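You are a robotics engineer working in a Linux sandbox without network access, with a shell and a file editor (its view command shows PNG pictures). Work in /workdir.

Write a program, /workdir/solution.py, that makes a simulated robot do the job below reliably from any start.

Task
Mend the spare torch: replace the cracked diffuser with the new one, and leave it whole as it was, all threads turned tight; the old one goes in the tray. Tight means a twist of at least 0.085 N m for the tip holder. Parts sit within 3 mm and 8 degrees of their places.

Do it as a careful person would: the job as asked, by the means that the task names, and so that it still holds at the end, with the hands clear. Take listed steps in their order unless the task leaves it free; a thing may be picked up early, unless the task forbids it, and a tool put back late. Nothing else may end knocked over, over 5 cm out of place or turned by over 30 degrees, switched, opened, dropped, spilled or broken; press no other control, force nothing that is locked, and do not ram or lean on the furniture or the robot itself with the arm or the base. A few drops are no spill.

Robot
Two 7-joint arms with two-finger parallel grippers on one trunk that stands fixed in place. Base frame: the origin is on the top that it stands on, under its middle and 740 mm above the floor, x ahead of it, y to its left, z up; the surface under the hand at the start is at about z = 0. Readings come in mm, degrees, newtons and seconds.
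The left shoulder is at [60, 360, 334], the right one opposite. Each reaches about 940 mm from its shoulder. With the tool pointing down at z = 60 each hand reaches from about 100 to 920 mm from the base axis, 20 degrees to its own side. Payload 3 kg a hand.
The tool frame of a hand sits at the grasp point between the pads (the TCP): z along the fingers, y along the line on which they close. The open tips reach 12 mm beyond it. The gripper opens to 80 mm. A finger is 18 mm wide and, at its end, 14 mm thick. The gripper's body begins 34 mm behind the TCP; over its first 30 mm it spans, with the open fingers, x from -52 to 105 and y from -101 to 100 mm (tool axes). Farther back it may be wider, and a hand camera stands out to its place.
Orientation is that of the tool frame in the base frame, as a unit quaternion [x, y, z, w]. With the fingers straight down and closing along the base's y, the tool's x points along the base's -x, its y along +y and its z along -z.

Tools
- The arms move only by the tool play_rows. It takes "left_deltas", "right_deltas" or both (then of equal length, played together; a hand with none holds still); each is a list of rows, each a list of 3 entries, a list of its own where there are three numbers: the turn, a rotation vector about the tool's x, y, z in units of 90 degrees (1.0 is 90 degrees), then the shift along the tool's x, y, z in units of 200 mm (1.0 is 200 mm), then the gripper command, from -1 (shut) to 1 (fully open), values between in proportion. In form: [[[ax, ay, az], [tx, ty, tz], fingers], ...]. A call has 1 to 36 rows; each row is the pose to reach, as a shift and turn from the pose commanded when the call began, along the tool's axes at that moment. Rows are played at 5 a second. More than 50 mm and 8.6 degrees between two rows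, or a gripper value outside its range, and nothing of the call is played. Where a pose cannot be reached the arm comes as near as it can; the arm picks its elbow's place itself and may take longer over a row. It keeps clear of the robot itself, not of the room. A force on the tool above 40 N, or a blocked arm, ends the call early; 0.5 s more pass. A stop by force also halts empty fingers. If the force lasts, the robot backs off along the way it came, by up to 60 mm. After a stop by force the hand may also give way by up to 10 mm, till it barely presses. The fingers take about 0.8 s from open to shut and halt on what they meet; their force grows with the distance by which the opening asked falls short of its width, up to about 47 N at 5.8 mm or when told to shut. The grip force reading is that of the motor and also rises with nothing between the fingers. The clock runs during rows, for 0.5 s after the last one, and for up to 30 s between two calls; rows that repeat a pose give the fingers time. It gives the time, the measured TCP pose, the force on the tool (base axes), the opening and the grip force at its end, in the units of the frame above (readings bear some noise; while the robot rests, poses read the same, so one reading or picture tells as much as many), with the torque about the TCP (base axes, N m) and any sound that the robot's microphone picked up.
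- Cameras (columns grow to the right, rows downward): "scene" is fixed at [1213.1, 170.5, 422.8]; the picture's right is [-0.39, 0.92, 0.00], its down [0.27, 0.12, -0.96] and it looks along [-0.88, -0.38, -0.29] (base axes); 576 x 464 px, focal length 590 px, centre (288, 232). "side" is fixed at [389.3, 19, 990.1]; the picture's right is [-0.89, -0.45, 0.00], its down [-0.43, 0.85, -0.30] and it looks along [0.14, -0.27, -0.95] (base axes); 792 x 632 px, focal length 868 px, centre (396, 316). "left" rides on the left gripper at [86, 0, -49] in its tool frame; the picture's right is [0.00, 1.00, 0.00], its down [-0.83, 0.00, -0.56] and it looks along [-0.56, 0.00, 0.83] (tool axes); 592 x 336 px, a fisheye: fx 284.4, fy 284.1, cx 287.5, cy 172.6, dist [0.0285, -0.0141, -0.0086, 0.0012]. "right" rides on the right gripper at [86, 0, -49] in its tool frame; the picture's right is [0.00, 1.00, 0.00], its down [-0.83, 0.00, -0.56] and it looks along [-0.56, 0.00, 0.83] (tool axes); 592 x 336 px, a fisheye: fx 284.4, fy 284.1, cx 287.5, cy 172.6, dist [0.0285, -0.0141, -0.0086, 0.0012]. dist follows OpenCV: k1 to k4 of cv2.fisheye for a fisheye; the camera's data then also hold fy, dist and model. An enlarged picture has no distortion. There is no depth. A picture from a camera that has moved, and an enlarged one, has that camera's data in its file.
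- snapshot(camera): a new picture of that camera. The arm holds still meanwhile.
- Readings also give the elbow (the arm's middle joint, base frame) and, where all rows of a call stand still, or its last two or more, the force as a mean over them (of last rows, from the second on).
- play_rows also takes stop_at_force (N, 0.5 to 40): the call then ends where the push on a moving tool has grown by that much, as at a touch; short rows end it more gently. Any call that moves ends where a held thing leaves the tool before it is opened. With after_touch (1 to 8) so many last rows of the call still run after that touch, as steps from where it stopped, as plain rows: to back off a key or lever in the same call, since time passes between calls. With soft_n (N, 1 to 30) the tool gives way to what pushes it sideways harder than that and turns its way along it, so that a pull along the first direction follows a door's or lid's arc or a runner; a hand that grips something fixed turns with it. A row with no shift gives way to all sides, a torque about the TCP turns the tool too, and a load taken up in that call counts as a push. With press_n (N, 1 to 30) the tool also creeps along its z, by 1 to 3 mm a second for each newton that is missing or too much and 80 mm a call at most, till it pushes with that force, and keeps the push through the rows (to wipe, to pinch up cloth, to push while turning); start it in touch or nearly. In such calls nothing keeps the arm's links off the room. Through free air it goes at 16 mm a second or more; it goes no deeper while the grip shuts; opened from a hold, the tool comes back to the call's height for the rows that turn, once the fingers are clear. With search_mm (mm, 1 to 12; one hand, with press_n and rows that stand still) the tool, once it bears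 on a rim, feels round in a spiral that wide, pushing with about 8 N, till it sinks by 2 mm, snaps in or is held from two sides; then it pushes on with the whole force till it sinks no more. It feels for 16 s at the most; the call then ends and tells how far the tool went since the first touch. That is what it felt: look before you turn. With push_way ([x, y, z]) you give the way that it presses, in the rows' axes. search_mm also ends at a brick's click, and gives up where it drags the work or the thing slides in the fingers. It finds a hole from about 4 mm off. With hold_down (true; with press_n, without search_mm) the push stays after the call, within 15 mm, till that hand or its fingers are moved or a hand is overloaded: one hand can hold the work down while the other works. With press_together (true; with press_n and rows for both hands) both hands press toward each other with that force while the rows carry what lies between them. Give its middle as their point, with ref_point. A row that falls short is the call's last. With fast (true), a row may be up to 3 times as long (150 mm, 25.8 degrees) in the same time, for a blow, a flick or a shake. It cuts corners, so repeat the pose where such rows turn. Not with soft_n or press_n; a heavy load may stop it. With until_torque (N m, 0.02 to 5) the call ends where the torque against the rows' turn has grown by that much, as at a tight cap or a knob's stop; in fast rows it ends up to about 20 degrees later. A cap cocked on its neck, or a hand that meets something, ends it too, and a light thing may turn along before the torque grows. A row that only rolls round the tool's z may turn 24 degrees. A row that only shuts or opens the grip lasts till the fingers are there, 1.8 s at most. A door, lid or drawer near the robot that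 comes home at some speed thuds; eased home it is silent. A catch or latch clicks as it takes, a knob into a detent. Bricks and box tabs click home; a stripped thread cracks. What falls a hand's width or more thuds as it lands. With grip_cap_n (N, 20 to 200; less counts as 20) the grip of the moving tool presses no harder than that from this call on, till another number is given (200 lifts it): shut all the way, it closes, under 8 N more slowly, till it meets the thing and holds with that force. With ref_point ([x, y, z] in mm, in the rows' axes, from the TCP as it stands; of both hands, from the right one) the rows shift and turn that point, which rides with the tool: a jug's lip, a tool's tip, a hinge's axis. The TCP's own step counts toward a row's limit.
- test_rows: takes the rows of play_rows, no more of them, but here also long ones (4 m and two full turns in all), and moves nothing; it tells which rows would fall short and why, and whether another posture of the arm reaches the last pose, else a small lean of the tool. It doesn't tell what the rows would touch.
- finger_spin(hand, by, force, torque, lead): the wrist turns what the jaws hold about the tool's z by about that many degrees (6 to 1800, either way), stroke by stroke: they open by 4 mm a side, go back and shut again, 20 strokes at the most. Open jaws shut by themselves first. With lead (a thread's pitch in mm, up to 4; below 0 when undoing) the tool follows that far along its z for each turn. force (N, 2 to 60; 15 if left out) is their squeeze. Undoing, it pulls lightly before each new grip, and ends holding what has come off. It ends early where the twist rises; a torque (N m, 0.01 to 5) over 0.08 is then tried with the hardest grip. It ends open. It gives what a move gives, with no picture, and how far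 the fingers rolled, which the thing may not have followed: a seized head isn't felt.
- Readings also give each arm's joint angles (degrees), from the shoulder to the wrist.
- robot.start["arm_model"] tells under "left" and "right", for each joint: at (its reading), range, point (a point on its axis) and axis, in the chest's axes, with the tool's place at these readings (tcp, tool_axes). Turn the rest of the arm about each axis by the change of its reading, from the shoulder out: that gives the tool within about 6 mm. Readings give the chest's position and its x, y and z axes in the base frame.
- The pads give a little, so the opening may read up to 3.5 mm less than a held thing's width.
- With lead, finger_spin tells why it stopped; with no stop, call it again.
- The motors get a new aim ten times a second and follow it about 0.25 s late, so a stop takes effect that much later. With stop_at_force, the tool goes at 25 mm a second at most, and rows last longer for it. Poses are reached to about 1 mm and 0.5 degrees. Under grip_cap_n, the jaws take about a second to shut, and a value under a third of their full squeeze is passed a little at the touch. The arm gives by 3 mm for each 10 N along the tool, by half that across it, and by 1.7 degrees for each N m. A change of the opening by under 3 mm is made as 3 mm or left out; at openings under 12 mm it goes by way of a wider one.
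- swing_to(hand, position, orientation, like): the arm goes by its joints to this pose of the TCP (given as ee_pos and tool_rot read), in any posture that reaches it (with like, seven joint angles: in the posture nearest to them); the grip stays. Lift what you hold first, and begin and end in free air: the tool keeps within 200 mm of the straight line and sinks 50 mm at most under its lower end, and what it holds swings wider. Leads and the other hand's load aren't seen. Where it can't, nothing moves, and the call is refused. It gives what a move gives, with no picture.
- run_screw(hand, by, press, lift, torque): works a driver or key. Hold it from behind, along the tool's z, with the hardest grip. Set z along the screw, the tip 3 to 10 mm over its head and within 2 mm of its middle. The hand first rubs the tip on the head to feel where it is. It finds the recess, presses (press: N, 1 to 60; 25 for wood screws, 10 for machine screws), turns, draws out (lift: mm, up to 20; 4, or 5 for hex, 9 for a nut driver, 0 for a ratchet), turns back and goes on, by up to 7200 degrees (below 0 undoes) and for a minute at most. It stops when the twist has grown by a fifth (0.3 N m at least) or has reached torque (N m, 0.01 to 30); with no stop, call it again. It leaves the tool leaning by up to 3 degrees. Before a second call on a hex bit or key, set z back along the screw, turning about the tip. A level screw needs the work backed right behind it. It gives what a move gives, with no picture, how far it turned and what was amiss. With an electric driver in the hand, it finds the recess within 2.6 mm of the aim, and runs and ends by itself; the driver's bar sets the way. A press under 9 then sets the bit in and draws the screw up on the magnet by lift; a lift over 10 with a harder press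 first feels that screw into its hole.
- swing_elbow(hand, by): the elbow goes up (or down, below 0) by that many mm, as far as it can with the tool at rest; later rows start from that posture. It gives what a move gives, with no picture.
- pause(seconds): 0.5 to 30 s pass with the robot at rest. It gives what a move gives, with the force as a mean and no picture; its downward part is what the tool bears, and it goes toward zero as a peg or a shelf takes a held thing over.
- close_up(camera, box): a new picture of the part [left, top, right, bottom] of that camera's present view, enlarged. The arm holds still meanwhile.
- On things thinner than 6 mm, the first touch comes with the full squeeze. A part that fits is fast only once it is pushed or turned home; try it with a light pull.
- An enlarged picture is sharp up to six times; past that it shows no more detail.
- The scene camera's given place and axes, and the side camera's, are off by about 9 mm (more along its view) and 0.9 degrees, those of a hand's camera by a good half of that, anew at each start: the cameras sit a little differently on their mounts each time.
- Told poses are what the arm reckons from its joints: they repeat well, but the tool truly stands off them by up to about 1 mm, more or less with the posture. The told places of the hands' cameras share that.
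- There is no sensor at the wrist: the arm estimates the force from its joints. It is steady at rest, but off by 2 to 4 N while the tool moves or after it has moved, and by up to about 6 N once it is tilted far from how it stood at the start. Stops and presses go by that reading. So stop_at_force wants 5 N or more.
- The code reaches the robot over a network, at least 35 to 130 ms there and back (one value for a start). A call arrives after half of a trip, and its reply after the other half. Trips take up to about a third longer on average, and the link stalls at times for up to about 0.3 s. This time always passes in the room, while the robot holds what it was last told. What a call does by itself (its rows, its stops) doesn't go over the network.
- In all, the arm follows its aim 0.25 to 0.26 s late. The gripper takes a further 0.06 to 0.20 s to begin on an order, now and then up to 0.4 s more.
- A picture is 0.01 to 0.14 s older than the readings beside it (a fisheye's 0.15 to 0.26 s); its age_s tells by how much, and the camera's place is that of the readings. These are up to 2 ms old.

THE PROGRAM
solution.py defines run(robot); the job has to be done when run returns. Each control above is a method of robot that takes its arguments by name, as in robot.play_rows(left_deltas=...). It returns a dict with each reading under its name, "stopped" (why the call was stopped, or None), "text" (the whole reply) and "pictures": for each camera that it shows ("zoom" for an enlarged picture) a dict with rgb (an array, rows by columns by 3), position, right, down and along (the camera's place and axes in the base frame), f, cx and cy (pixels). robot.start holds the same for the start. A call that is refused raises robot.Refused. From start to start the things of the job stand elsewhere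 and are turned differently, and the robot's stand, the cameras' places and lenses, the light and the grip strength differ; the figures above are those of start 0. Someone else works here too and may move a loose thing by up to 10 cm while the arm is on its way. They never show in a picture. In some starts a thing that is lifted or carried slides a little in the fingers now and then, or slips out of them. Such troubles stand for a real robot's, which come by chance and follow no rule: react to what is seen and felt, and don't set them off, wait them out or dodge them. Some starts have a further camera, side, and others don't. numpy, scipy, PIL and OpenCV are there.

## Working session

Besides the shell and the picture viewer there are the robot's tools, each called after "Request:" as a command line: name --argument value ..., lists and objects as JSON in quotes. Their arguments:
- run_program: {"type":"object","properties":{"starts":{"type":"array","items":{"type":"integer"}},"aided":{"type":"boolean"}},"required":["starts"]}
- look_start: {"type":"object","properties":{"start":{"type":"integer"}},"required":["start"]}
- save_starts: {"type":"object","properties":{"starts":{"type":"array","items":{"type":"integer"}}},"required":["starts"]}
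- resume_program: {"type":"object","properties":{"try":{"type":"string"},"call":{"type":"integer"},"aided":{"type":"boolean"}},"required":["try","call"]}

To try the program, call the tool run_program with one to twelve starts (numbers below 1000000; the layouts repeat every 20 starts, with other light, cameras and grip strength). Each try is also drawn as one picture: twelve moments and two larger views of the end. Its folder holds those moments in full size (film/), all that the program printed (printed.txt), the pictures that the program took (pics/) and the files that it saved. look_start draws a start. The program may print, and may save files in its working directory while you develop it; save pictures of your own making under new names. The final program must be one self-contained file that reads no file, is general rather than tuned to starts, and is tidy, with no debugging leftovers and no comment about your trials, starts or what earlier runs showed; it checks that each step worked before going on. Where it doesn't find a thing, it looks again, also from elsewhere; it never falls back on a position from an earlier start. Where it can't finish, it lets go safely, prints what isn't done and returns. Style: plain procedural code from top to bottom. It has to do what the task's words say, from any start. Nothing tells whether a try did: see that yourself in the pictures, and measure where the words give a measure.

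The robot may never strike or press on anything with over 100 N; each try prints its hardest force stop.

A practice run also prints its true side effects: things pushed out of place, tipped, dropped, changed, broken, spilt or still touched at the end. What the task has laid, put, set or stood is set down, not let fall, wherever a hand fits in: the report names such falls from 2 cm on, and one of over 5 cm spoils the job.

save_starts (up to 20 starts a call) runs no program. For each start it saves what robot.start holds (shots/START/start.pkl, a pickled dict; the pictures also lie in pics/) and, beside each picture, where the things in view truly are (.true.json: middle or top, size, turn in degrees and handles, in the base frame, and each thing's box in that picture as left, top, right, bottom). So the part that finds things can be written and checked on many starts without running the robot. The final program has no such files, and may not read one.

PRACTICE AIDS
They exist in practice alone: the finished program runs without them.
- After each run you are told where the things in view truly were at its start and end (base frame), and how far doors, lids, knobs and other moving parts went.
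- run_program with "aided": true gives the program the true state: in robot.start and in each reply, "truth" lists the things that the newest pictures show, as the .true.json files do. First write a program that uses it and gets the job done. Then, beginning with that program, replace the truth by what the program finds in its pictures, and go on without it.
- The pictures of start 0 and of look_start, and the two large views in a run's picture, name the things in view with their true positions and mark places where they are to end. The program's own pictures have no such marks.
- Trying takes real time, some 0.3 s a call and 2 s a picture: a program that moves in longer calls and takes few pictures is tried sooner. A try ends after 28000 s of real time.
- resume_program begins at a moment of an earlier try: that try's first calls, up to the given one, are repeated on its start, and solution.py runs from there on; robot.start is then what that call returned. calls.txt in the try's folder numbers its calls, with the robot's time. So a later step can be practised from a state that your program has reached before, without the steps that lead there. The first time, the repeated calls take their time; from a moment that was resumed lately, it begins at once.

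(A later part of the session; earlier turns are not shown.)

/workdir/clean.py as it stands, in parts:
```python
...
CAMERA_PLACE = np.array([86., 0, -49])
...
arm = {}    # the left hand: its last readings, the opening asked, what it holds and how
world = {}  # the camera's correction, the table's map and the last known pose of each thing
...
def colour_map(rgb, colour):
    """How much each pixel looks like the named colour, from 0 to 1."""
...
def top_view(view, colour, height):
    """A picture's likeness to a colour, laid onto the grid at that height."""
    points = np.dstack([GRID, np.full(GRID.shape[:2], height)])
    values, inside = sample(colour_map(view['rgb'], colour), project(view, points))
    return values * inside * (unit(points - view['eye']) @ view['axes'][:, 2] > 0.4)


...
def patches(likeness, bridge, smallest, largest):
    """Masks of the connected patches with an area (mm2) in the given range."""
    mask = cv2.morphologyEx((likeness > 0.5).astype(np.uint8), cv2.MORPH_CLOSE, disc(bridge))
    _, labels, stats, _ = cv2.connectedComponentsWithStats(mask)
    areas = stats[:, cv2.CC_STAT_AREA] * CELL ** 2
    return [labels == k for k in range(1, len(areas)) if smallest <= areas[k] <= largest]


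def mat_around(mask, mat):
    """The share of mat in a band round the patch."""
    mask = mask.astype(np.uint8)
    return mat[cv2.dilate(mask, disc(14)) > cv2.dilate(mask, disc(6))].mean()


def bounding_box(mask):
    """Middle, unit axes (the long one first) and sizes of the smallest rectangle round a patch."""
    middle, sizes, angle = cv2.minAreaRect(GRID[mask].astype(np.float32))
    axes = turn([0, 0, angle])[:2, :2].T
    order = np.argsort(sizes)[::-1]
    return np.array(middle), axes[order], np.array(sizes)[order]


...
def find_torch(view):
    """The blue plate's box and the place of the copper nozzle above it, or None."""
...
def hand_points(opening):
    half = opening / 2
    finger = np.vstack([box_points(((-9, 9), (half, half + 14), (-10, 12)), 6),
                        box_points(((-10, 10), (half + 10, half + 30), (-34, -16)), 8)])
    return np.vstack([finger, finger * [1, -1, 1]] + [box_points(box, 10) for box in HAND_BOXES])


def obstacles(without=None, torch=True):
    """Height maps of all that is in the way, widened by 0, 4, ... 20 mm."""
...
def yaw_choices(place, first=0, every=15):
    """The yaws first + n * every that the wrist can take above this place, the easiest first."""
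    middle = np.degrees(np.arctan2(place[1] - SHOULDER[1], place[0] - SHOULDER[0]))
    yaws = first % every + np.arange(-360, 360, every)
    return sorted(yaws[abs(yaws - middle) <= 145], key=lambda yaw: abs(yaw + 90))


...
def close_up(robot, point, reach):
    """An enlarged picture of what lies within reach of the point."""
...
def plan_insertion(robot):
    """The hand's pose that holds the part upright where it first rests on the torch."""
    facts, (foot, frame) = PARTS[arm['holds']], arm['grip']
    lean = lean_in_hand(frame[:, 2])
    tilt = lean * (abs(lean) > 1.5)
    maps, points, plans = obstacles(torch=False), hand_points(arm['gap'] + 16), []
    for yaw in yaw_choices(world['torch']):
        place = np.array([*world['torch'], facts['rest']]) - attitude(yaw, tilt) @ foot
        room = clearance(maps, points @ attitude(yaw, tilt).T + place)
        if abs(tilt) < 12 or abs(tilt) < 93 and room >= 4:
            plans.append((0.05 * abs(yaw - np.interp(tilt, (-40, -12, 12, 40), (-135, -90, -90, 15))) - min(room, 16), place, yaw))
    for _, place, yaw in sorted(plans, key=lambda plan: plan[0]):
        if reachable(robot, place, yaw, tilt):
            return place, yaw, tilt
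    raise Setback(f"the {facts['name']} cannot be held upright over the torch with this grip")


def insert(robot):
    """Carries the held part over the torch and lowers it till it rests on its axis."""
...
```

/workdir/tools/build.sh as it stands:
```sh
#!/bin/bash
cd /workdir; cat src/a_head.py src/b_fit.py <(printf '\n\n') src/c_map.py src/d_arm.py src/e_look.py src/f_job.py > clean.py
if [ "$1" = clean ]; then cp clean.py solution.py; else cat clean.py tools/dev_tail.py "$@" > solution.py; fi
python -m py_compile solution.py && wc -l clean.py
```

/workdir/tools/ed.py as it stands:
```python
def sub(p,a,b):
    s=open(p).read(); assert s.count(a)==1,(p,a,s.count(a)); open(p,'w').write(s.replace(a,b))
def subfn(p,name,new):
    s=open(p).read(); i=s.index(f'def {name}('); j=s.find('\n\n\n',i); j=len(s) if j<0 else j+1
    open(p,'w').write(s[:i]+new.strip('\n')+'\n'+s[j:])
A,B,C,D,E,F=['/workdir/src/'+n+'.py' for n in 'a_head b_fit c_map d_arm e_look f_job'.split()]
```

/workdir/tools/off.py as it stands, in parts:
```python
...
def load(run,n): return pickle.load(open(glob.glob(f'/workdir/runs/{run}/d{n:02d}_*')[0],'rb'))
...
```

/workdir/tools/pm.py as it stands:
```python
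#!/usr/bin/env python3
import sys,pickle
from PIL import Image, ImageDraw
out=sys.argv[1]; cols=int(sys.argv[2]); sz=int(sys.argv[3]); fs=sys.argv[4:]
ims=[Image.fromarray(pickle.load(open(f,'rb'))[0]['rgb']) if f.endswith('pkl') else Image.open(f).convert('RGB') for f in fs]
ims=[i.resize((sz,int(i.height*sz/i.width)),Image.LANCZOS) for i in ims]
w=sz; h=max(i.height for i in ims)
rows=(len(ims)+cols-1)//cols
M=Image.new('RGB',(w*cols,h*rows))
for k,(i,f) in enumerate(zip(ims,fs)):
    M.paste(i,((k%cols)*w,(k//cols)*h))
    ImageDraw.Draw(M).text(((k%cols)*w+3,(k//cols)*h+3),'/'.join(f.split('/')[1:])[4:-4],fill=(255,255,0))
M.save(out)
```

```bash
cd /workdir; d=$(ls -d runs/019_start* | head -1); echo $d; awk '/> screw_down/{f=1} f{print}' $d/log.txt | cut -c1-270 | head -75; ls tools
```

```text
runs/019_start20
> screw_down [] t=389.3 call=171
  #172 finger_spin t=450.9 p=[424.9, -190.2, 112.2] yaw=88.7 z=[ 0.56 -0.74] F=[0.5, 0.3, -0.1] Tz=0.1 o=22.6 g=0.1 q=[14, 49, 49, 100, -46, 52, -188] {'by': 1800, 'force': 30, 'lead': 1.25, 'torque': 0.15}  ['fingers rolled: 1080.0', 'strokes: 7']
  #173 finger_spin t=494.1 p=[424.8, -190.1, 111.0] yaw=-106.5 z=[ 0.57 -0.  ] F=[-1.2, -0.2, -0.5] Tz=0.06 o=22.6 g=0.2 q=[36, 38, 22, 101, -20, 44, -38] {'by': 1800, 'force': 30, 'lead': 1.25, 'torque': 0.15} the twist at the wrist rose to the torque asked for ['finge
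  #174 play_rows t=495.2 p=[424.8, -190.1, 111.0] yaw=-106.5 z=[ 0.57 -0.  ] F=[-1.1, -0.3, -0.5] Tz=0.06 o=32.5 g=0.0 q=[36, 38, 22, 101, -20, 44, -38]   
  #175 play_rows t=497.2 p=[424.6, -190.2, 156.5] yaw=-106.6 z=[0.02 0.16] F=[-1.8, -0.2, -1.0] Tz=-0.01 o=32.5 g=0.2 q=[35, 34, 24, 101, -18, 49, -39]   
> locate ['holder'] t=497.2 call=175
  #176 play_rows t=498.4 p=[424.5, -190.1, 159.3] yaw=-106.5 z=[0.02 0.16] F=[-1.7, -0.3, -0.7] Tz=0.02 o=32.5 g=0.1 q=[35, 33, 25, 101, -18, 50, -39]   
  #177 play_rows t=499.8 p=[424.9, -190.2, 160.7] yaw=-89.8 z=[ 0.   -0.32] F=[-0.6, 0.6, -0.6] Tz=0.02 o=32.5 g=0.1 q=[37, 33, 22, 101, -15, 49, -24]   
   fit041 holder (0, 0, 7.5, 0, 0, 30) -> [ 424.76 -189.72   96.49] ax [0. 0.] spin 12.9 match 0.92 (0.4s)
< locate holder [ 424.76 -189.72   96.49] [0. 0. 1.]
> tighten [] t=499.8 call=179
  #180 play_rows t=502.7 p=[425.0, -189.9, 164.5] yaw=-89.8 z=[0.08 0.24] F=[-0.5, -0.1, -0.9] Tz=0.01 o=32.5 g=0.0 q=[37, 32, 22, 101, -15, 50, -24]   
  #181 play_rows t=504.0 p=[425.4, -189.5, 164.4] yaw=-107.1 z=[ 0.2  -0.28] F=[-0.3, -0.7, -0.6] Tz=-0.02 o=32.5 g=0.2 q=[34, 33, 25, 101, -17, 50, -40]   
  #182 play_rows t=507.6 p=[424.4, -189.6, 110.5] yaw=-107.1 z=[-0.44 -0.18] F=[-0.7, -0.7, -0.3] Tz=0.12 o=32.5 g=0.1 q=[36, 38, 23, 101, -20, 45, -39] {'stop_at_force': 7}  
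  #183 play_rows t=509.3 p=[425.0, -190.1, 110.5] yaw=-107.0 z=[-0.2   0.28] F=[2.1, -2.6, -0.3] Tz=0.11 o=13.3 g=32.5 q=[36, 38, 23, 101, -20, 45, -38] {'grip_cap_n': 40}  
  #184 play_rows t=510.3 p=[425.1, -189.9, 110.5] yaw=-110.8 z=[-0.13  0.19] F=[1.9, -3.1, -0.1] Tz=0.26 o=13.6 g=32.9 q=[35, 38, 24, 101, -21, 45, -42]   
  #185 play_rows t=511.2 p=[425.2, -189.7, 110.5] yaw=-114.7 z=[-0.03  0.25] F=[1.7, 0.2, -0.1] Tz=0.22 o=13.9 g=33.6 q=[35, 39, 24, 101, -21, 45, -45]   
  #186 play_rows t=512.4 p=[424.0, -190.3, 110.5] yaw=-115.2 z=[-0.03  0.25] F=[-0.8, -0.6, 0.2] Tz=0.09 o=31.9 g=0.0 q=[35, 39, 24, 101, -21, 46, -46]   
  #187 play_rows t=514.3 p=[423.9, -189.6, 155.1] yaw=-115.2 z=[-0.23 -0.28] F=[-1.4, -1.3, -0.7] Tz=0.1 o=31.9 g=0.0 q=[33, 34, 26, 101, -19, 49, -47]   
< tight True
> locate ['holder'] t=514.3 call=187
  #188 play_rows t=515.6 p=[423.9, -189.6, 160.3] yaw=-115.2 z=[-0.18  0.29] F=[-1.3, -1.3, -1.5] Tz=-0.07 o=34.8 g=0.1 q=[33, 34, 26, 101, -19, 50, -47]   
  #189 play_rows t=517.1 p=[425.0, -190.3, 159.8] yaw=-90.0 z=[ 0.08 -0.24] F=[-0.1, -0.7, -1.1] Tz=0.17 o=34.8 g=0.1 q=[37, 33, 22, 101, -16, 49, -24]   
   fit042 holder (0, 0, 7.5, 0, 0, 30) -> [ 424.75 -189.55   96.25] ax [0. 0.] spin 9.8 match 0.93 (0.4s)
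< locate holder [ 424.75 -189.55   96.25] [0. 0. 1.]
> put_on ['nozzle'] t=517.1 call=191
> locate ['nozzle'] t=517.1 call=191
  #192 play_rows t=519.9 p=[425.2, -190.2, 165.1] yaw=-90.1 z=[ 0.08 -0.24] F=[0.0, -0.9, -1.7] Tz=0.02 o=42.9 g=0.0 q=[37, 32, 22, 101, -15, 49, -24]   
  #193 play_rows t=521.4 p=[424.2, -307.7, 164.4] yaw=-90.1 z=[0.16 0.32] F=[-0.5, 1.4, -0.4] Tz=0.0 o=42.9 g=0.0 q=[48, 52, 20, 67, -18, 64, -21]   
   fit043 nozzle (18, 18, 0, 0, 0, 0) -> [ 424.05 -307.72    0.  ] ax [0. 0.] spin 0.0 match 0.82 (1.2s)
< locate nozzle [ 424.05 -307.72    0.  ] [0. 0. 1.]
> pick_up ['nozzle'] t=521.4 call=195
  #196 play_rows t=525.9 p=[424.0, -308.2, 164.6] yaw=-120.0 z=[-0.1  -0.06] F=[-1.1, -1.3, -0.4] Tz=0.04 o=42.9 g=0.2 q=[45, 53, 25, 67, -22, 65, -49]   
  #197 play_rows t=527.3 p=[424.3, -307.0, 111.9] yaw=-119.9 z=[-0.1  -0.06] F=[-0.6, 0.0, -0.9] Tz=0.09 o=42.9 g=0.0 q=[46, 57, 24, 68, -23, 60, -48]   
   fit044 nozzle (6, 6, 0, 0, 0, 0) -> [ 424.1  -307.68    0.  ] ax [0. 0.] spin 0.0 match 0.87 (0.7s)
  #200 play_rows t=532.6 p=[423.7, -307.6, 59.2] yaw=-119.9 z=[-0.1  -0.06] F=[-0.5, -0.1, 1.2] Tz=0.08 o=42.9 g=0.2 q=[47, 62, 23, 66, -24, 56, -48] {'stop_at_force': 7}  
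  #201 play_rows t=534.0 p=[423.8, -307.6, 59.3] yaw=-119.9 z=[-0.1  -0.06] F=[-0.3, -0.4, 1.4] Tz=0.07 o=24.6 g=51.0 q=[47, 62, 23, 66, -24, 56, -48] {'grip_cap_n': 200}  
  #202 play_rows t=535.7 p=[423.1, -308.3, 86.8] yaw=-119.9 z=[0.08 0.31] F=[-0.8, -0.1, -0.2] Tz=-0.04 o=24.6 g=50.9 q=[47, 59, 23, 67, -24, 59, -48]   
> look_in_hand [] t=535.7 call=202
   fit045 nozzle (0, 1.5, 27, 0, 0, 0) -> [ 423.49 -307.88   27.64] ax [-0.38 -0.32] spin 60.0 match 0.86 (1.0s)
< in hand [ 0.13  0.18 59.06] lean -0.1 moved 0.3
> insert [] t=535.7 call=204
  #205 play_rows t=540.3 p=[423.0, -307.6, 223.5] yaw=-119.7 z=[0.26 0.02] F=[-0.7, -0.1, -1.5] Tz=-0.03 o=24.6 g=51.2 q=[46, 49, 26, 65, -20, 70, -50]   
  #206 play_rows t=542.0 p=[424.9, -190.6, 222.5] yaw=-90.0 z=[ 0.08 -0.08] F=[-0.1, -0.7, -1.4] Tz=-0.02 o=24.6 g=50.5 q=[36, 28, 23, 99, -13, 56, -26]   
> look_in_hand [] t=542.0 call=206
   fit046 nozzle (0, 1.5, 27, 0, 0, 0) -> [ 425.2  -190.6   163.29] ax [-0.4  -0.07] spin 29.8 match 0.89 (0.9s)
< in hand [ 0.14  0.17 59.01] lean -0.1 moved 0.1
  #209 play_rows t=545.4 p=[424.7, -190.5, 201.2] yaw=-90.1 z=[-0.4  -0.08] F=[-0.4, 0.0, -0.6] Tz=0.22 o=24.6 g=51.0 q=[36, 29, 23, 100, -13, 54, -25]   
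  #210 play_rows t=551.4 p=[424.6, -189.9, 149.9] yaw=-90.2 z=[ 0.08 -0.08] F=[-0.5, -0.2, -0.5] Tz=0.12 o=24.6 g=51.1 q=[37, 34, 22, 101, -16, 48, -24] {'stop_at_force': 7}  
  #211 play_rows t=555.4 p=[424.7, -189.8, 121.5] yaw=-89.6 z=[ 0.08 -0.08] F=[-1.2, 0.2, -3.4] Tz=0.18 o=24.6 g=51.3 q=[38, 36, 21, 102, -17, 45, -23] {'stop_at_force': 7} stopped in row 17 (left hand): the force on the tool changed by as much as was asked; the command
  #212 play_rows t=563.7 p=[425.5, -192.1, 116.3] yaw=-90.2 z=[0.   0.16] F=[-0.8, 1.8, -0.5] Tz=-0.11 o=24.6 g=51.1 q=[38, 37, 20, 100, -18, 46, -23] {'press_n': 8, 'search_mm': 4, 'push_way': [0.001418402878358968, -0.0014084141256944685, 0.9999980022494672]} stopped 
> look_in_hand [] t=563.7 call=212
   fit047 nozzle (0, 1.5, 27, 0, 0, 0) -> [ 424.79 -190.49   56.54] ax [ 0.64 -0.37] spin 29.6 match 0.85 (0.9s)
< in hand [ 1.33 -0.75 59.77] lean -0.1 moved 1.7
> push_home [] t=563.7 call=214
  #215 play_rows t=566.5 p=[425.5, -192.1, 116.3] yaw=-90.2 z=[0.   0.16] F=[-1.6, 2.4, 3.8] Tz=-0.07 o=24.6 g=51.5 q=[38, 37, 20, 100, -18, 46, -23]   
  #216 play_rows t=567.2 p=[425.5, -192.1, 116.3] yaw=-90.2 z=[-0.08  0.24] F=[-2.5, 3.7, 7.6] Tz=-0.06 o=24.6 g=51.5 q=[38, 37, 20, 100, -18, 46, -23]   
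  #217 play_rows t=568.0 p=[425.6, -192.2, 116.3] yaw=-90.2 z=[-0.08  0.24] F=[-3.6, 5.4, 11.7] Tz=-0.06 o=24.6 g=50.9 q=[38, 37, 20, 100, -17, 46, -23]   
  #218 play_rows t=568.7 p=[425.6, -192.2, 116.2] yaw=-90.2 z=[-0.16  0.16] F=[-4.7, 7.3, 15.6] Tz=-0.06 o=24.6 g=51.1 q=[38, 38, 20, 100, -17, 46, -23]   
  #219 play_rows t=569.5 p=[425.7, -192.0, 113.1] yaw=-90.2 z=[-0.08  0.08] F=[-4.2, 6.8, 14.3] Tz=0.08 o=24.6 g=50.7 q=[38, 38, 20, 100, -18, 45, -23]   ['heard: snap']
  #220 play_rows t=570.5 p=[425.6, -192.0, 113.1] yaw=-90.2 z=[-0.08  0.08] F=[-0.3, 0.4, 0.3] Tz=0.07 o=24.6 g=51.3 q=[38, 38, 20, 101, -18, 45, -23]   
> release [] t=570.5 call=220
  #221 play_rows t=571.2 p=[425.6, -191.9, 113.2] yaw=-90.2 z=[-0.08  0.08] F=[0.5, -1.1, -4.9] Tz=0.06 o=24.6 g=50.7 q=[38, 38, 20, 101, -18, 45, -23]   
  #222 play_rows t=572.4 p=[425.5, -192.6, 114.5] yaw=-90.2 z=[-0.08  0.08] F=[0.3, -0.3, -0.3] Tz=0.04 o=40.6 g=0.0 q=[38, 38, 20, 100, -18, 45, -23]   
  #223 play_rows t=574.3 p=[425.4, -192.0, 161.9] yaw=-90.2 z=[-0.08  0.08] F=[-1.2, -0.3, -2.1] Tz=0.03 o=40.6 g=0.0 q=[37, 33, 22, 100, -16, 50, -24]   
> locate ['nozzle'] t=574.3 call=223
  #224 play_rows t=575.5 p=[425.5, -192.3, 175.8] yaw=-90.2 z=[-0.08  0.08] F=[-0.2, -0.3, -1.8] Tz=0.0 o=43.5 g=0.0 q=[37, 32, 22, 100, -15, 51, -24]   
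  #225 play_rows t=576.5 p=[424.8, -190.1, 175.0] yaw=-90.2 z=[-0.08  0.08] F=[-0.8, -0.9, -1.0] Tz=-0.01 o=43.5 g=0.1 q=[37, 32, 22, 101, -15, 51, -24]   
   fit048 nozzle (0, 0, 7.5, 0, 0, 0) -> [ 425.44 -191.33   55.99] ax [0. 0.] spin 0.0 match 0.51 (0.4s)
   fit049 nozzle (3, 3, 13.5, 8, 8, 0) -> [ 424.98 -189.33   54.77] ax [ 0.5  -2.66] spin 0.0 match 0.95 (2.7s)
< locate nozzle [ 424.98 -189.33   54.77] [ 0.01 -0.05  1.  ]
  #228 play_rows t=581.9 p=[424.7, -190.1, 174.9] yaw=-90.2 z=[-0.08  0.08] F=[-0.8, -0.8, -1.0] Tz=-0.03 o=59.7 g=0.0 q=[37, 32, 22, 101, -15, 51, -24]   
  #229 play_rows t=584.5 p=[423.9, -189.7, 299.5] yaw=-90.2 z=[ 0.16 -0.  ] F=[-1.5, 0.3, 0.3] Tz=-0.01 o=59.7 g=0.0 q=[35, 23, 25, 95, -10, 65, -27]   
aided1.py
aided2.py
base.py
build.sh
dev_tail.py
ed.py
exp3.py
fal.py
fallback_018.py
lg.sh
mc.py
mc2.py
mc3.py
mc4.py
mont.py
mounts.pkl
off.py
pm.py
reg.py
rp.py
x_cycle.py
x_drag.py
x_drop.py
x_far.py
x_leaf.py
x_p.py
x_test.py
```

```bash
cd /workdir; awk 'length>120{print FILENAME":"FNR": "length": "$0}' src/*.py; python -m pyflakes clean.py 2>&1 | head; python -m pycodestyle --max-line-length=120 clean.py 2>&1 | head; grep -n -A1 -B1 '^$' clean.py | awk 'BEGIN{c=0} /^[0-9]+:$/{c++; if(c>2) print "3 blanks at",$0; next} {c=0}'
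```

```text
src/e_look.py:36: 122:             sightings.append((arm['place'], view['tool'], (top - view['eye']) @ view['tool'], frame[:, 2] @ view['tool']))
src/e_look.py:45: 124:         return np.concatenate([[*(place + tool @ (CAMERA_PLACE + shift + skew @ ray) - top), *(57 * tool @ skew @ axis)[:2]]
src/e_look.py:207: 121:     view = close_up(robot, arm['place'] + arm['frame'] @ (foot + min(0.4 * length, 30) * frame[:, 2]), 0.4 * length + 22)
src/f_job.py:237: 131:             plans.append((0.05 * abs(yaw - np.interp(tilt, (-40, -12, 12, 40), (-135, -90, -90, 15))) - min(room, 16), place, yaw))
src/f_job.py:400: 125:     world.update(mount=np.zeros(6), tray=None, poses=dict.fromkeys(('nozzle', 'holder', 'old', 'new')), blocked=[], tried=[])
python3.13: No module named pyflakes
python3.13: No module named pycodestyle
```

```bash
cd /workdir; cat > /tmp/e.py <<'E'
exec(open('tools/ed.py').read())
sub(E,"""            sightings.append((arm['place'], view['tool'], (top - view['eye']) @ view['tool'], frame[:, 2] @ view['tool']))
""","""            tool = view['tool']
            sightings.append((arm['place'], tool, (top - view['eye']) @ tool, frame[:, 2] @ tool))
""")
sub(E,"""        return np.concatenate([[*(place + tool @ (CAMERA_PLACE + shift + skew @ ray) - top), *(57 * tool @ skew @ axis)[:2]]
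                               for place, tool, ray, axis in sightings] + [0.1 * guess[3:6]])
""","""        offsets = [place + tool @ (CAMERA_PLACE + shift + skew @ ray) - top for place, tool, ray, _ in sightings]
        leans = [np.degrees(tool @ skew @ axis)[:2] for _, tool, _, axis in sightings]
        return np.concatenate([*offsets, *leans, 0.1 * guess[3:6]])
""")
sub(E,"""    view = close_up(robot, arm['place'] + arm['frame'] @ (foot + min(0.4 * length, 30) * frame[:, 2]), 0.4 * length + 22)
""","""    centre = foot + min(0.4 * length, 30) * frame[:, 2]
    view = close_up(robot, arm['place'] + arm['frame'] @ centre, 0.4 * length + 22)
""")
sub(F,"""    maps, points, plans = obstacles(torch=False), hand_points(arm['gap'] + 16), []
    for yaw in yaw_choices(world['torch']):""","""    easiest = np.interp(tilt, (-40, -12, 12, 40), (-135, -90, -90, 15))
    maps, points, plans = obstacles(torch=False), hand_points(arm['gap'] + 16), []
    for yaw in yaw_choices(world['torch']):""")
sub(F,"0.05 * abs(yaw - np.interp(tilt, (-40, -12, 12, 40), (-135, -90, -90, 15))) - min(room, 16), place, yaw))","0.05 * abs(yaw - easiest) - min(room, 16), place, yaw))")
sub(F,"""    world.update(mount=np.zeros(6), tray=None, poses=dict.fromkeys(('nozzle', 'holder', 'old', 'new')), blocked=[], tried=[])
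""","""    world.update(mount=np.zeros(6), tray=None, blocked=[], tried=[],
                 poses=dict.fromkeys(('nozzle', 'holder', 'old', 'new')))
""")
E
python /tmp/e.py; tools/build.sh; sed -n 52,62p clean.py; grep -n -B4 -A1 "^def attitude\|^def top_view\|^def park_right\|^def held_pose" clean.py
```

```text
1225 clean.py


class Unfinished(Exception):
    """The job cannot be carried on."""


def unit(v):
    return v / np.maximum(np.linalg.norm(v, axis=-1, keepdims=True), 1e-9)


def turn(degrees):
283-    'new': round_part([(0, 9), (24, 9)], (4.5, 4.5)),
284-}
285-
286-
287:def top_view(view, colour, height):
288-    """A picture's likeness to a colour, laid onto the grid at that height."""
--
379-        heights[within((torch + distance * along, plate[1], size), GRID)] = top
380-    return free, heights.astype(np.float32)
381-
382-
383:def attitude(yaw, tilt=0):
384-    return turn(yaw * UP) @ np.diag([-1., 1, -1]) @ turn([0, tilt, 0])
--
580-    view['pixels_per_mm'] = view['focal'][0] / ((point - view['eye']) @ view['axes'][:, 2])
581-    return view
582-
583-
584:def park_right_arm(robot):
585-    """Draws the right hand back and up, out of the left arm's way."""
--
802-    arm['grip'] = ((best[0] - place) @ tool, tool.T @ best[1])
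803-    return np.linalg.norm(arm['grip'][0] - foot)
804-
805-
806:def held_pose():
807-    foot, frame = arm['grip']
```

Request:
run_program --starts '[32,33,34,35,36,37,38,39,40,41,42,43]'

```text
start 32: the program ran to its end; ended at 596 s after 224 calls; force stops 0; side effects: none; picture: runs/033_start32/film.png
truly, at the start (base frame, mm): diffuser middle [465.0, -208.0, 12.0], turned -171.0 degrees; tip holder middle [425.0, -90.0, 116.0], turned -180.0 degrees; gas nozzle middle [425.0, -90.0, 96.0], turned -180.0 degrees; scrap tray top [655.0, -40.0, 4.0], turned -180.0 degrees; leaflet middle [513.0, -363.0, 133.0], turned -177.0 degrees; tray middle [655.0, -40.0, 12.0], turned -180.0 degrees
truly, at the end (base frame, mm): diffuser middle [425.0, -90.0, 84.0], turned -171.0 degrees; tip holder middle [425.0, -90.0, 116.0], turned 160.0 degrees; gas nozzle middle [425.0, -90.0, 97.0], turned 106.0 degrees; cracked diffuser middle [655.0, -39.0, 16.0], turned -158.0 degrees; scrap tray top [655.0, -40.0, 4.0], turned -180.0 degrees; leaflet middle [513.0, -363.0, 133.0], turned -177.0 degrees; tray middle [655.0, -40.0, 12.0], turned -180.0 degrees
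Setback: the gas nozzle slipped out of the fingers.
The torch is mended.

start 33: the program ran to its end; ended at 556 s after 221 calls; force stops 0; side effects: none; picture: runs/033_start33/film.png
truly, at the start (base frame, mm): diffuser middle [442.0, 58.0, 12.0], turned 10.0 degrees; tip holder middle [425.0, -90.0, 116.0], turned -180.0 degrees; gas nozzle middle [425.0, -90.0, 96.0], turned -180.0 degrees; scrap tray top [655.0, -40.0, 4.0], turned -180.0 degrees; leaflet middle [381.0, -321.0, 133.0], turned 169.0 degrees
truly, at the end (base frame, mm): diffuser middle [424.0, -90.0, 84.0], turned -2.0 degrees; tip holder middle [425.0, -90.0, 116.0], turned 155.0 degrees; gas nozzle middle [425.0, -90.0, 96.0], turned -180.0 degrees; cracked diffuser middle [655.0, -41.0, 16.0], turned -180.0 degrees; scrap tray top [655.0, -40.0, 4.0], turned -180.0 degrees; leaflet middle [381.0, -321.0, 133.0], turned 169.0 degrees; tray middle [655.0, -40.0, 12.0], turned -180.0 degrees
The torch is mended.

start 34: the program ran to its end; ended at 554 s after 214 calls; force stops 0; side effects: none; picture: runs/033_start34/film.png
truly, at the start (base frame, mm): diffuser middle [338.0, -78.0, 12.0], turned -106.0 degrees; tip holder middle [425.0, -90.0, 116.0], turned -180.0 degrees; gas nozzle middle [425.0, -90.0, 96.0], turned -180.0 degrees; scrap tray top [655.0, -40.0, 4.0], turned -180.0 degrees; leaflet middle [463.0, -426.0, 133.0], turned -168.0 degrees; tray middle [655.0, -40.0, 12.0], turned -180.0 degrees
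truly, at the end (base frame, mm): diffuser middle [425.0, -90.0, 84.0], turned -152.0 degrees; tip holder middle [425.0, -90.0, 116.0], turned 156.0 degrees; gas nozzle middle [424.0, -90.0, 97.0], turned 179.0 degrees; cracked diffuser middle [654.0, -40.0, 16.0], turned 180.0 degrees; scrap tray top [655.0, -40.0, 4.0], turned 180.0 degrees; tray middle [655.0, -40.0, 12.0], turned 180.0 degrees; leaflet middle [463.0, -426.0, 133.0], turned -168.0 degrees
The torch is mended.

start 35: the program ran to its end; ended at 564 s after 219 calls; force stops 0; side effects: none; picture: runs/033_start35/film.png
truly, at the start (base frame, mm): diffuser middle [340.0, -126.0, 12.0], turned 117.0 degrees; tip holder middle [425.0, -140.0, 116.0], turned -180.0 degrees; gas nozzle middle [425.0, -140.0, 96.0], turned -180.0 degrees; scrap tray top [655.0, -90.0, 4.0], turned -180.0 degrees; leaflet middle [521.0, -345.0, 133.0], turned -178.0 degrees
truly, at the end (base frame, mm): diffuser middle [425.0, -140.0, 84.0], turned 72.0 degrees; tip holder middle [425.0, -140.0, 116.0], turned 156.0 degrees; gas nozzle middle [425.0, -141.0, 96.0], turned 179.0 degrees; cracked diffuser middle [654.0, -89.0, 16.0], turned 180.0 degrees; scrap tray top [655.0, -90.0, 4.0], turned -180.0 degrees; leaflet middle [521.0, -345.0, 133.0], turned -178.0 degrees; tray middle [655.0, -90.0, 12.0], turned -180.0 degrees
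The torch is mended.

start 36: the program ran to its end; ended at 618 s after 254 calls; force stops 0; side effects: none; picture: runs/033_start36/film.png
truly, at the start (base frame, mm): diffuser middle [373.0, -150.0, 12.0], turned 174.0 degrees; tip holder middle [425.0, -90.0, 116.0], turned -180.0 degrees; gas nozzle middle [425.0, -90.0, 96.0], turned -180.0 degrees; scrap tray top [655.0, -40.0, 4.0], turned -180.0 degrees; leaflet middle [413.0, -384.0, 133.0], turned -170.0 degrees; tray middle [655.0, -40.0, 12.0], turned -180.0 degrees; wax tin middle [800.0, -180.0, 10.0], turned 180.0 degrees; ladybird middle [799.0, 6.0, 10.0], turned -100.0 degrees
truly, at the end (base frame, mm): diffuser middle [425.0, -90.0, 84.0], turned 68.0 degrees; tip holder middle [425.0, -90.0, 116.0], turned 137.0 degrees; gas nozzle middle [425.0, -91.0, 96.0], turned 175.0 degrees; cracked diffuser middle [655.0, -40.0, 16.0], turned 163.0 degrees; scrap tray top [655.0, -40.0, 4.0], turned 180.0 degrees; leaflet middle [413.0, -384.0, 133.0], turned -170.0 degrees; tray middle [655.0, -40.0, 12.0], turned 180.0 degrees
Setback: the gas nozzle slipped out of the fingers.
The torch is mended.

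start 37: the program ran to its end; ended at 564 s after 221 calls; force stops 0; side effects: none; picture: runs/033_start37/film.png
truly, at the start (base frame, mm): diffuser middle [270.0, -4.0, 12.0], turned -123.0 degrees; tip holder middle [425.0, -90.0, 116.0], turned -180.0 degrees; gas nozzle middle [425.0, -90.0, 96.0], turned -180.0 degrees; scrap tray top [655.0, -40.0, 4.0], turned -180.0 degrees; leaflet middle [411.0, -342.0, 133.0], turned 175.0 degrees
truly, at the end (base frame, mm): diffuser middle [425.0, -90.0, 84.0], turned -123.0 degrees; tip holder middle [425.0, -90.0, 116.0], turned 155.0 degrees; gas nozzle middle [425.0, -91.0, 96.0], turned -180.0 degrees; cracked diffuser middle [654.0, -38.0, 16.0], turned 180.0 degrees; scrap tray top [655.0, -40.0, 4.0], turned 180.0 degrees; leaflet middle [411.0, -342.0, 133.0], turned 175.0 degrees; tray middle [655.0, -40.0, 12.0], turned 180.0 degrees
The torch is mended.

start 38: the program ran to its end; ended at 573 s after 235 calls; force stops 0; side effects: none; picture: runs/033_start38/film.png
truly, at the start (base frame, mm): diffuser middle [585.0, -30.0, 12.0], turned 171.0 degrees; tip holder middle [425.0, -190.0, 116.0], turned -180.0 degrees; gas nozzle middle [425.0, -190.0, 96.0], turned -180.0 degrees; scrap tray top [655.0, -140.0, 4.0], turned -180.0 degrees; leaflet middle [444.0, -506.0, 133.0], turned -176.0 degrees; tray middle [655.0, -140.0, 12.0], turned -180.0 degrees
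truly, at the end (base frame, mm): diffuser middle [425.0, -190.0, 84.0], turned 170.0 degrees; tip holder middle [425.0, -190.0, 116.0], turned -144.0 degrees; gas nozzle middle [425.0, -190.0, 96.0], turned -180.0 degrees; cracked diffuser middle [655.0, -140.0, 16.0], turned 180.0 degrees; scrap tray top [655.0, -140.0, 4.0], turned -180.0 degrees; tray middle [655.0, -140.0, 12.0], turned -180.0 degrees; leaflet middle [444.0, -506.0, 133.0], turned -176.0 degrees
Setback: the tip holder slipped out of the fingers.
The torch is mended.

start 39: the program ran to its end; ended at 25 s after 18 calls; force stops 0; side effects: none; picture: runs/033_start39/film.png
truly, at the start (base frame, mm): diffuser middle [304.0, -95.0, 12.0], turned -133.0 degrees; tip holder middle [475.0, -40.0, 116.0], turned -180.0 degrees; gas nozzle middle [475.0, -40.0, 96.0], turned -180.0 degrees; scrap tray top [705.0, 10.0, 4.0], turned -180.0 degrees; leaflet middle [569.0, -282.0, 133.0], turned 178.0 degrees; tray middle [705.0, 10.0, 12.0], turned -180.0 degrees
truly, at the end (base frame, mm): diffuser middle [304.0, -95.0, 12.0], turned -133.0 degrees; tip holder middle [475.0, -40.0, 116.0], turned -180.0 degrees; gas nozzle middle [475.0, -40.0, 96.0], turned -180.0 degrees; scrap tray top [705.0, 10.0, 4.0], turned -180.0 degrees; leaflet middle [569.0, -282.0, 133.0], turned 178.0 degrees
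Stopped: the torch was not found.
Not done: find the torch, measure the torch, survey the table, find the new diffuser, pull off the gas nozzle, unscrew the tip holder, lay the cracked diffuser in the tray, seat the new diffuser, screw the tip holder tight, snap the gas nozzle on.

start 40: the program ran to its end; ended at 618 s after 225 calls; force stops 0; side effects: none; picture: runs/033_start40/film.png
truly, at the start (base frame, mm): diffuser middle [311.0, -105.0, 12.0], turned 180.0 degrees; tip holder middle [425.0, -190.0, 116.0], turned -180.0 degrees; gas nozzle middle [425.0, -190.0, 96.0], turned -180.0 degrees; scrap tray top [655.0, -140.0, 4.0], turned -180.0 degrees; leaflet middle [535.0, -474.0, 133.0], turned -178.0 degrees
truly, at the end (base frame, mm): diffuser middle [425.0, -189.0, 84.0], turned 179.0 degrees; tip holder middle [425.0, -190.0, 116.0], turned -26.0 degrees; gas nozzle middle [425.0, -191.0, 96.0], turned 180.0 degrees; cracked diffuser middle [654.0, -139.0, 16.0], turned 180.0 degrees; scrap tray top [655.0, -140.0, 4.0], turned -180.0 degrees; leaflet middle [535.0, -474.0, 133.0], turned -178.0 degrees; tray middle [655.0, -140.0, 12.0], turned -180.0 degrees
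The torch is mended.

start 41: the program ran to its end; ended at 581 s after 219 calls; force stops 0; side effects: none; picture: runs/033_start41/film.png
truly, at the start (base frame, mm): diffuser middle [292.0, -87.0, 12.0], turned -5.0 degrees; tip holder middle [425.0, -90.0, 116.0], turned -180.0 degrees; gas nozzle middle [425.0, -90.0, 96.0], turned -180.0 degrees; scrap tray top [655.0, -40.0, 4.0], turned -180.0 degrees; leaflet middle [495.0, -312.0, 133.0], turned 179.0 degrees; tray middle [655.0, -40.0, 12.0], turned -180.0 degrees
truly, at the end (base frame, mm): diffuser middle [425.0, -90.0, 84.0], turned -5.0 degrees; tip holder middle [425.0, -90.0, 116.0], turned 154.0 degrees; gas nozzle middle [424.0, -89.0, 96.0], turned -179.0 degrees; cracked diffuser middle [654.0, -39.0, 16.0], turned -180.0 degrees; scrap tray top [655.0, -40.0, 4.0], turned -180.0 degrees; leaflet middle [495.0, -312.0, 133.0], turned 179.0 degrees; tray middle [655.0, -40.0, 12.0], turned -180.0 degrees
The torch is mended.

start 42: the program ran to its end; ended at 553 s after 220 calls; force stops 0; side effects: none; picture: runs/033_start42/film.png
truly, at the start (base frame, mm): diffuser middle [374.0, -25.0, 12.0], turned -115.0 degrees; tip holder middle [425.0, -90.0, 116.0], turned -180.0 degrees; gas nozzle middle [425.0, -90.0, 96.0], turned -180.0 degrees; scrap tray top [655.0, -40.0, 4.0], turned -180.0 degrees; leaflet middle [421.0, -370.0, 133.0], turned -175.0 degrees; tray middle [655.0, -40.0, 12.0], turned -180.0 degrees; ladybird middle [799.0, 6.0, 10.0], turned -100.0 degrees
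truly, at the end (base frame, mm): diffuser middle [425.0, -90.0, 84.0], turned 168.0 degrees; tip holder middle [425.0, -90.0, 116.0], turned 154.0 degrees; gas nozzle middle [425.0, -90.0, 96.0], turned -175.0 degrees; cracked diffuser middle [654.0, -38.0, 16.0], turned 180.0 degrees; scrap tray top [655.0, -40.0, 4.0], turned -180.0 degrees; leaflet middle [421.0, -370.0, 133.0], turned -175.0 degrees; tray middle [655.0, -40.0, 12.0], turned -180.0 degrees
The torch is mended.

start 43: the program ran to its end; ended at 565 s after 220 calls; force stops 0; side effects: none; picture: runs/033_start43/film.png
truly, at the start (base frame, mm): diffuser middle [509.0, -228.0, 12.0], turned 17.0 degrees; tip holder middle [425.0, -40.0, 116.0], turned -180.0 degrees; gas nozzle middle [425.0, -40.0, 96.0], turned -180.0 degrees; scrap tray top [655.0, 10.0, 4.0], turned -180.0 degrees; leaflet middle [511.0, -379.0, 133.0], turned 175.0 degrees; tray middle [655.0, 10.0, 12.0], turned -180.0 degrees; ladybird middle [799.0, 56.0, 10.0], turned -100.0 degrees; mouse middle [802.0, -39.0, 11.0], turned -95.0 degrees
truly, at the end (base frame, mm): diffuser middle [426.0, -40.0, 84.0], turned 16.0 degrees; tip holder middle [425.0, -40.0, 116.0], turned 156.0 degrees; gas nozzle middle [425.0, -41.0, 96.0], turned 179.0 degrees; cracked diffuser middle [655.0, 10.0, 16.0], turned 180.0 degrees; scrap tray top [655.0, 10.0, 4.0], turned 180.0 degrees; tray middle [655.0, 10.0, 12.0], turned 180.0 degrees; leaflet middle [511.0, -379.0, 133.0], turned 175.0 degrees
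The torch is mended.
```

```bash
cd /workdir; python tools/pm.py /tmp/a.png 2 700 runs/033_start39/f00[1-5]_wide.jpg; cat > /tmp/cm.py <<'E'
import sys,pickle,glob; sys.path.insert(0,'/workdir')
import clean as S, numpy as np, cv2
ims=[]
for f in sorted(glob.glob('runs/033_start39/f00[1-3]_wide.pkl')):
    v=pickle.load(open(f,'rb'))
    ims.append(np.hstack([S.colour_map(v['rgb'],c) for c in ('mat','blue','copper')])*255)
    mat=S.top_view(v,'mat',10)
    for mask in S.patches(S.top_view(v,'blue',10),16,1000,50000):
        b=S.bounding_box(mask); print(f,b[0],b[2],mask.sum()*4,S.mat_around(mask,mat))
    print(S.find_torch(v))
cv2.imwrite('/tmp/b.png',np.vstack(ims).astype(np.uint8))
E
python /tmp/cm.py
```

```text
runs/033_start39/f001_wide.pkl [484.87286377 -49.58982849] [72.32891846 42.26496887] 1152 0.25469226
runs/033_start39/f001_wide.pkl [572. -22.] [76. 44.] 1920 0.54281473
runs/033_start39/f001_wide.pkl [ 841.46362305 -119.81412506] [45.11162567 43.07432556] 1020 0.7401114
None
None
runs/033_start39/f003_wide.pkl [587.28240967 -16.2959137 ] [90.7542038  46.72776031] 1836 0.5647024
None
```

View /tmp/a.png

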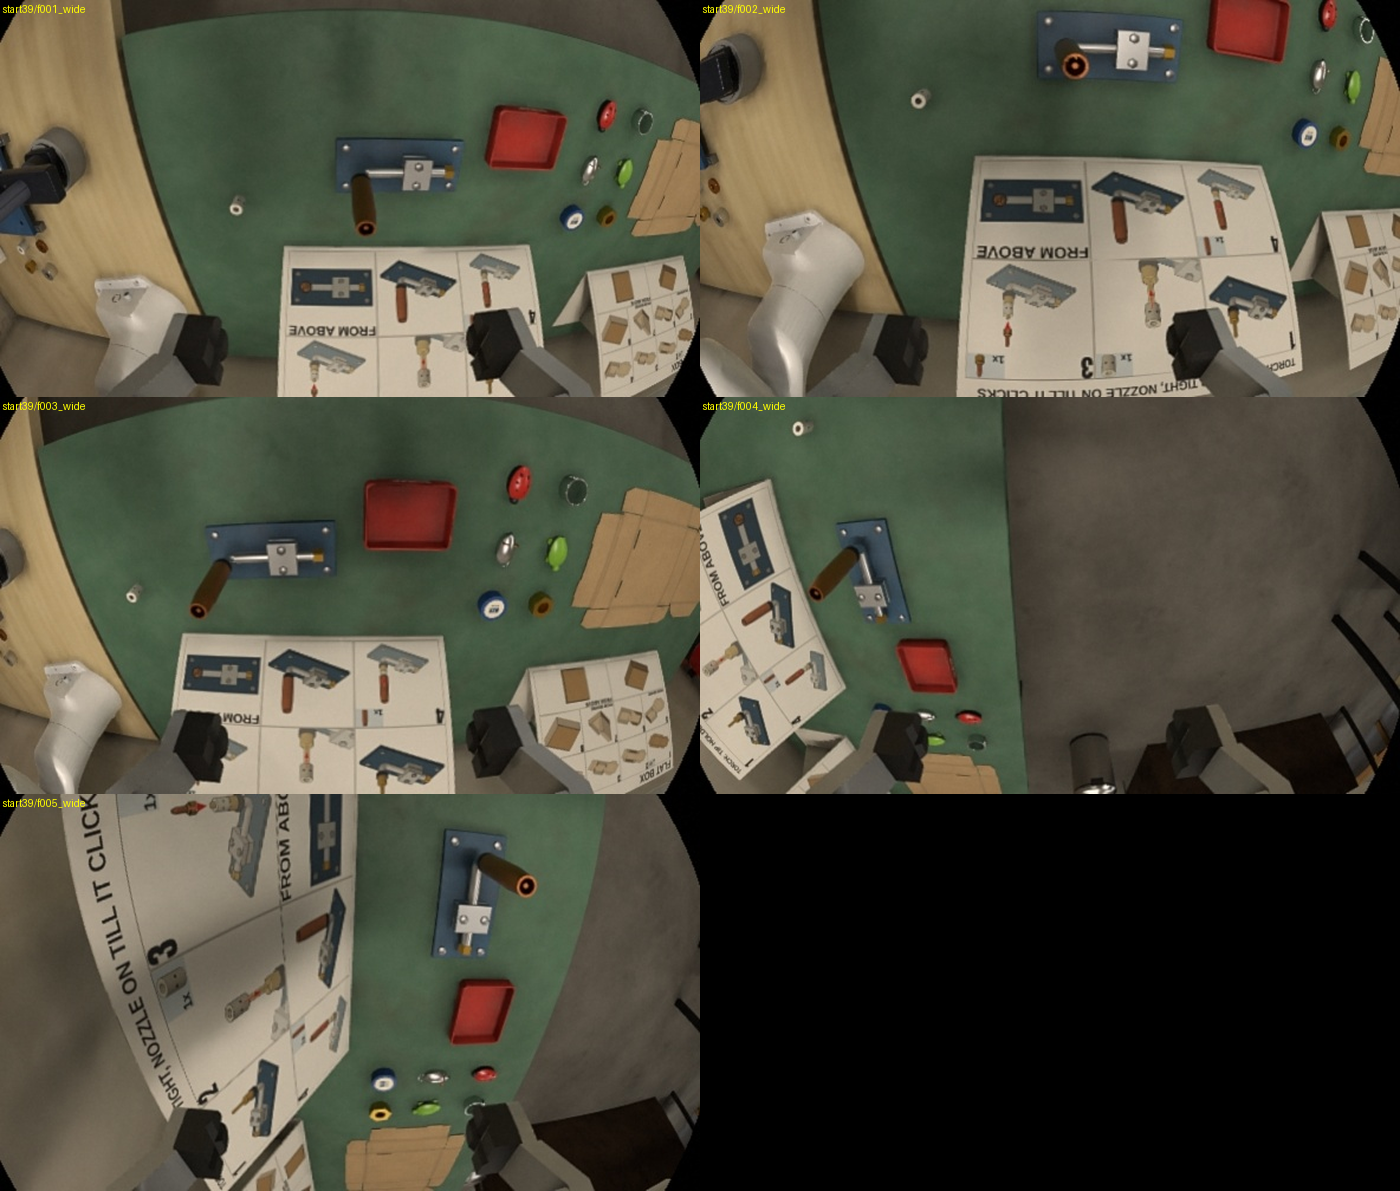

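View /tmp/b.png

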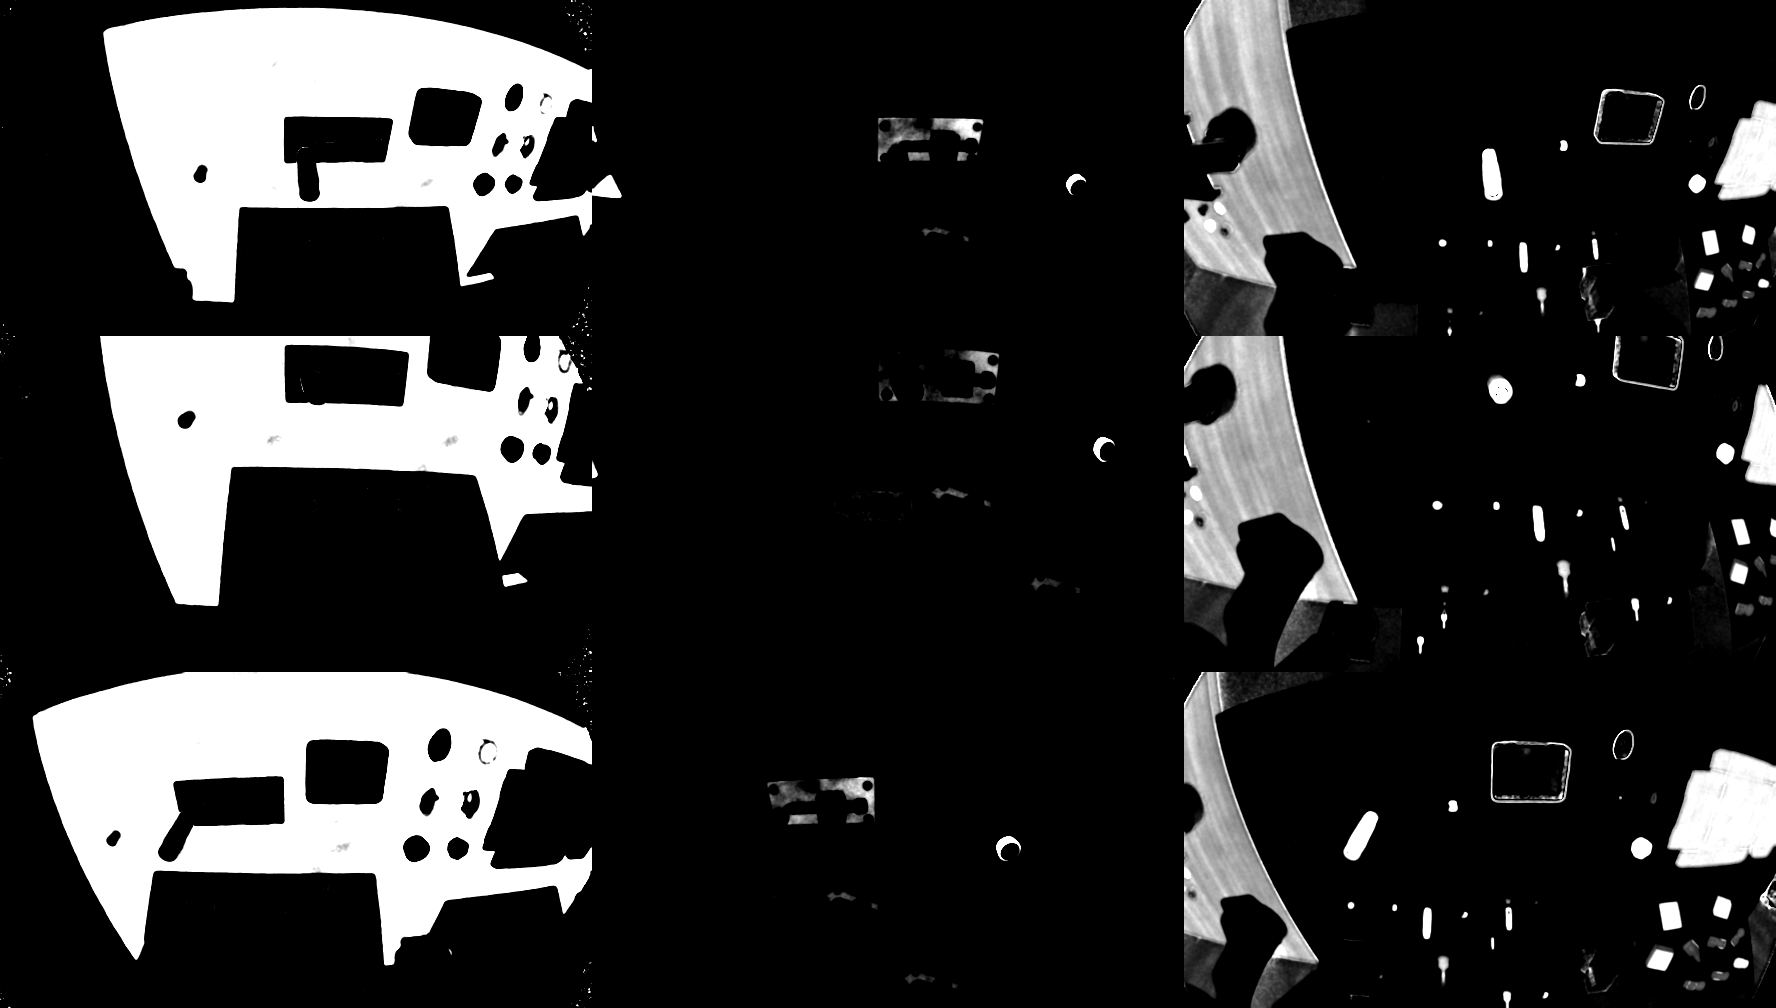

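Request:
save_starts --starts '[39,1000,1001,1002,1003,1004,1005,1006,1007,1008,1009,1010,1011,1012,1013,1014,1015,1016,1017,1018]'

```text
shots/39: start.pkl, pics/000_scene.true.json, pics/000_right.true.json, pics/000_left.true.json, pics/000_side.true.json
shots/1000: start.pkl, pics/000_scene.true.json, pics/000_right.true.json, pics/000_left.true.json, pics/000_side.true.json
shots/1001: start.pkl, pics/000_scene.true.json, pics/000_right.true.json, pics/000_left.true.json, pics/000_side.true.json
shots/1002: start.pkl, pics/000_scene.true.json, pics/000_right.true.json, pics/000_left.true.json, pics/000_side.true.json
shots/1003: start.pkl, pics/000_scene.true.json, pics/000_right.true.json, pics/000_left.true.json, pics/000_side.true.json
shots/1004: start.pkl, pics/000_scene.true.json, pics/000_right.true.json, pics/000_left.true.json, pics/000_side.true.json
shots/1005: start.pkl, pics/000_scene.true.json, pics/000_right.true.json, pics/000_left.true.json, pics/000_side.true.json
shots/1006: start.pkl, pics/000_scene.true.json, pics/000_right.true.json, pics/000_left.true.json, pics/000_side.true.json
shots/1007: start.pkl, pics/000_scene.true.json, pics/000_right.true.json, pics/000_left.true.json, pics/000_side.true.json
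shots/1008: start.pkl, pics/000_scene.true.json, pics/000_right.true.json, pics/000_left.true.json, pics/000_side.true.json
shots/1009: start.pkl, pics/000_scene.true.json, pics/000_right.true.json, pics/000_left.true.json, pics/000_side.true.json
shots/1010: start.pkl, pics/000_scene.true.json, pics/000_right.true.json, pics/000_left.true.json, pics/000_side.true.json
shots/1011: start.pkl, pics/000_scene.true.json, pics/000_right.true.json, pics/000_left.true.json, pics/000_side.true.json
shots/1012: start.pkl, pics/000_scene.true.json, pics/000_right.true.json, pics/000_left.true.json, pics/000_side.true.json
shots/1013: start.pkl, pics/000_scene.true.json, pics/000_right.true.json, pics/000_left.true.json, pics/000_side.true.json
shots/1014: start.pkl, pics/000_scene.true.json, pics/000_right.true.json, pics/000_left.true.json, pics/000_side.true.json
shots/1015: start.pkl, pics/000_scene.true.json, pics/000_right.true.json, pics/000_left.true.json, pics/000_side.true.json
shots/1016: start.pkl, pics/000_scene.true.json, pics/000_right.true.json, pics/000_left.true.json, pics/000_side.true.json
shots/1017: start.pkl, pics/000_scene.true.json, pics/000_right.true.json, pics/000_left.true.json, pics/000_side.true.json
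shots/1018: start.pkl, pics/000_scene.true.json, pics/000_right.true.json, pics/000_left.true.json, pics/000_side.true.json
```

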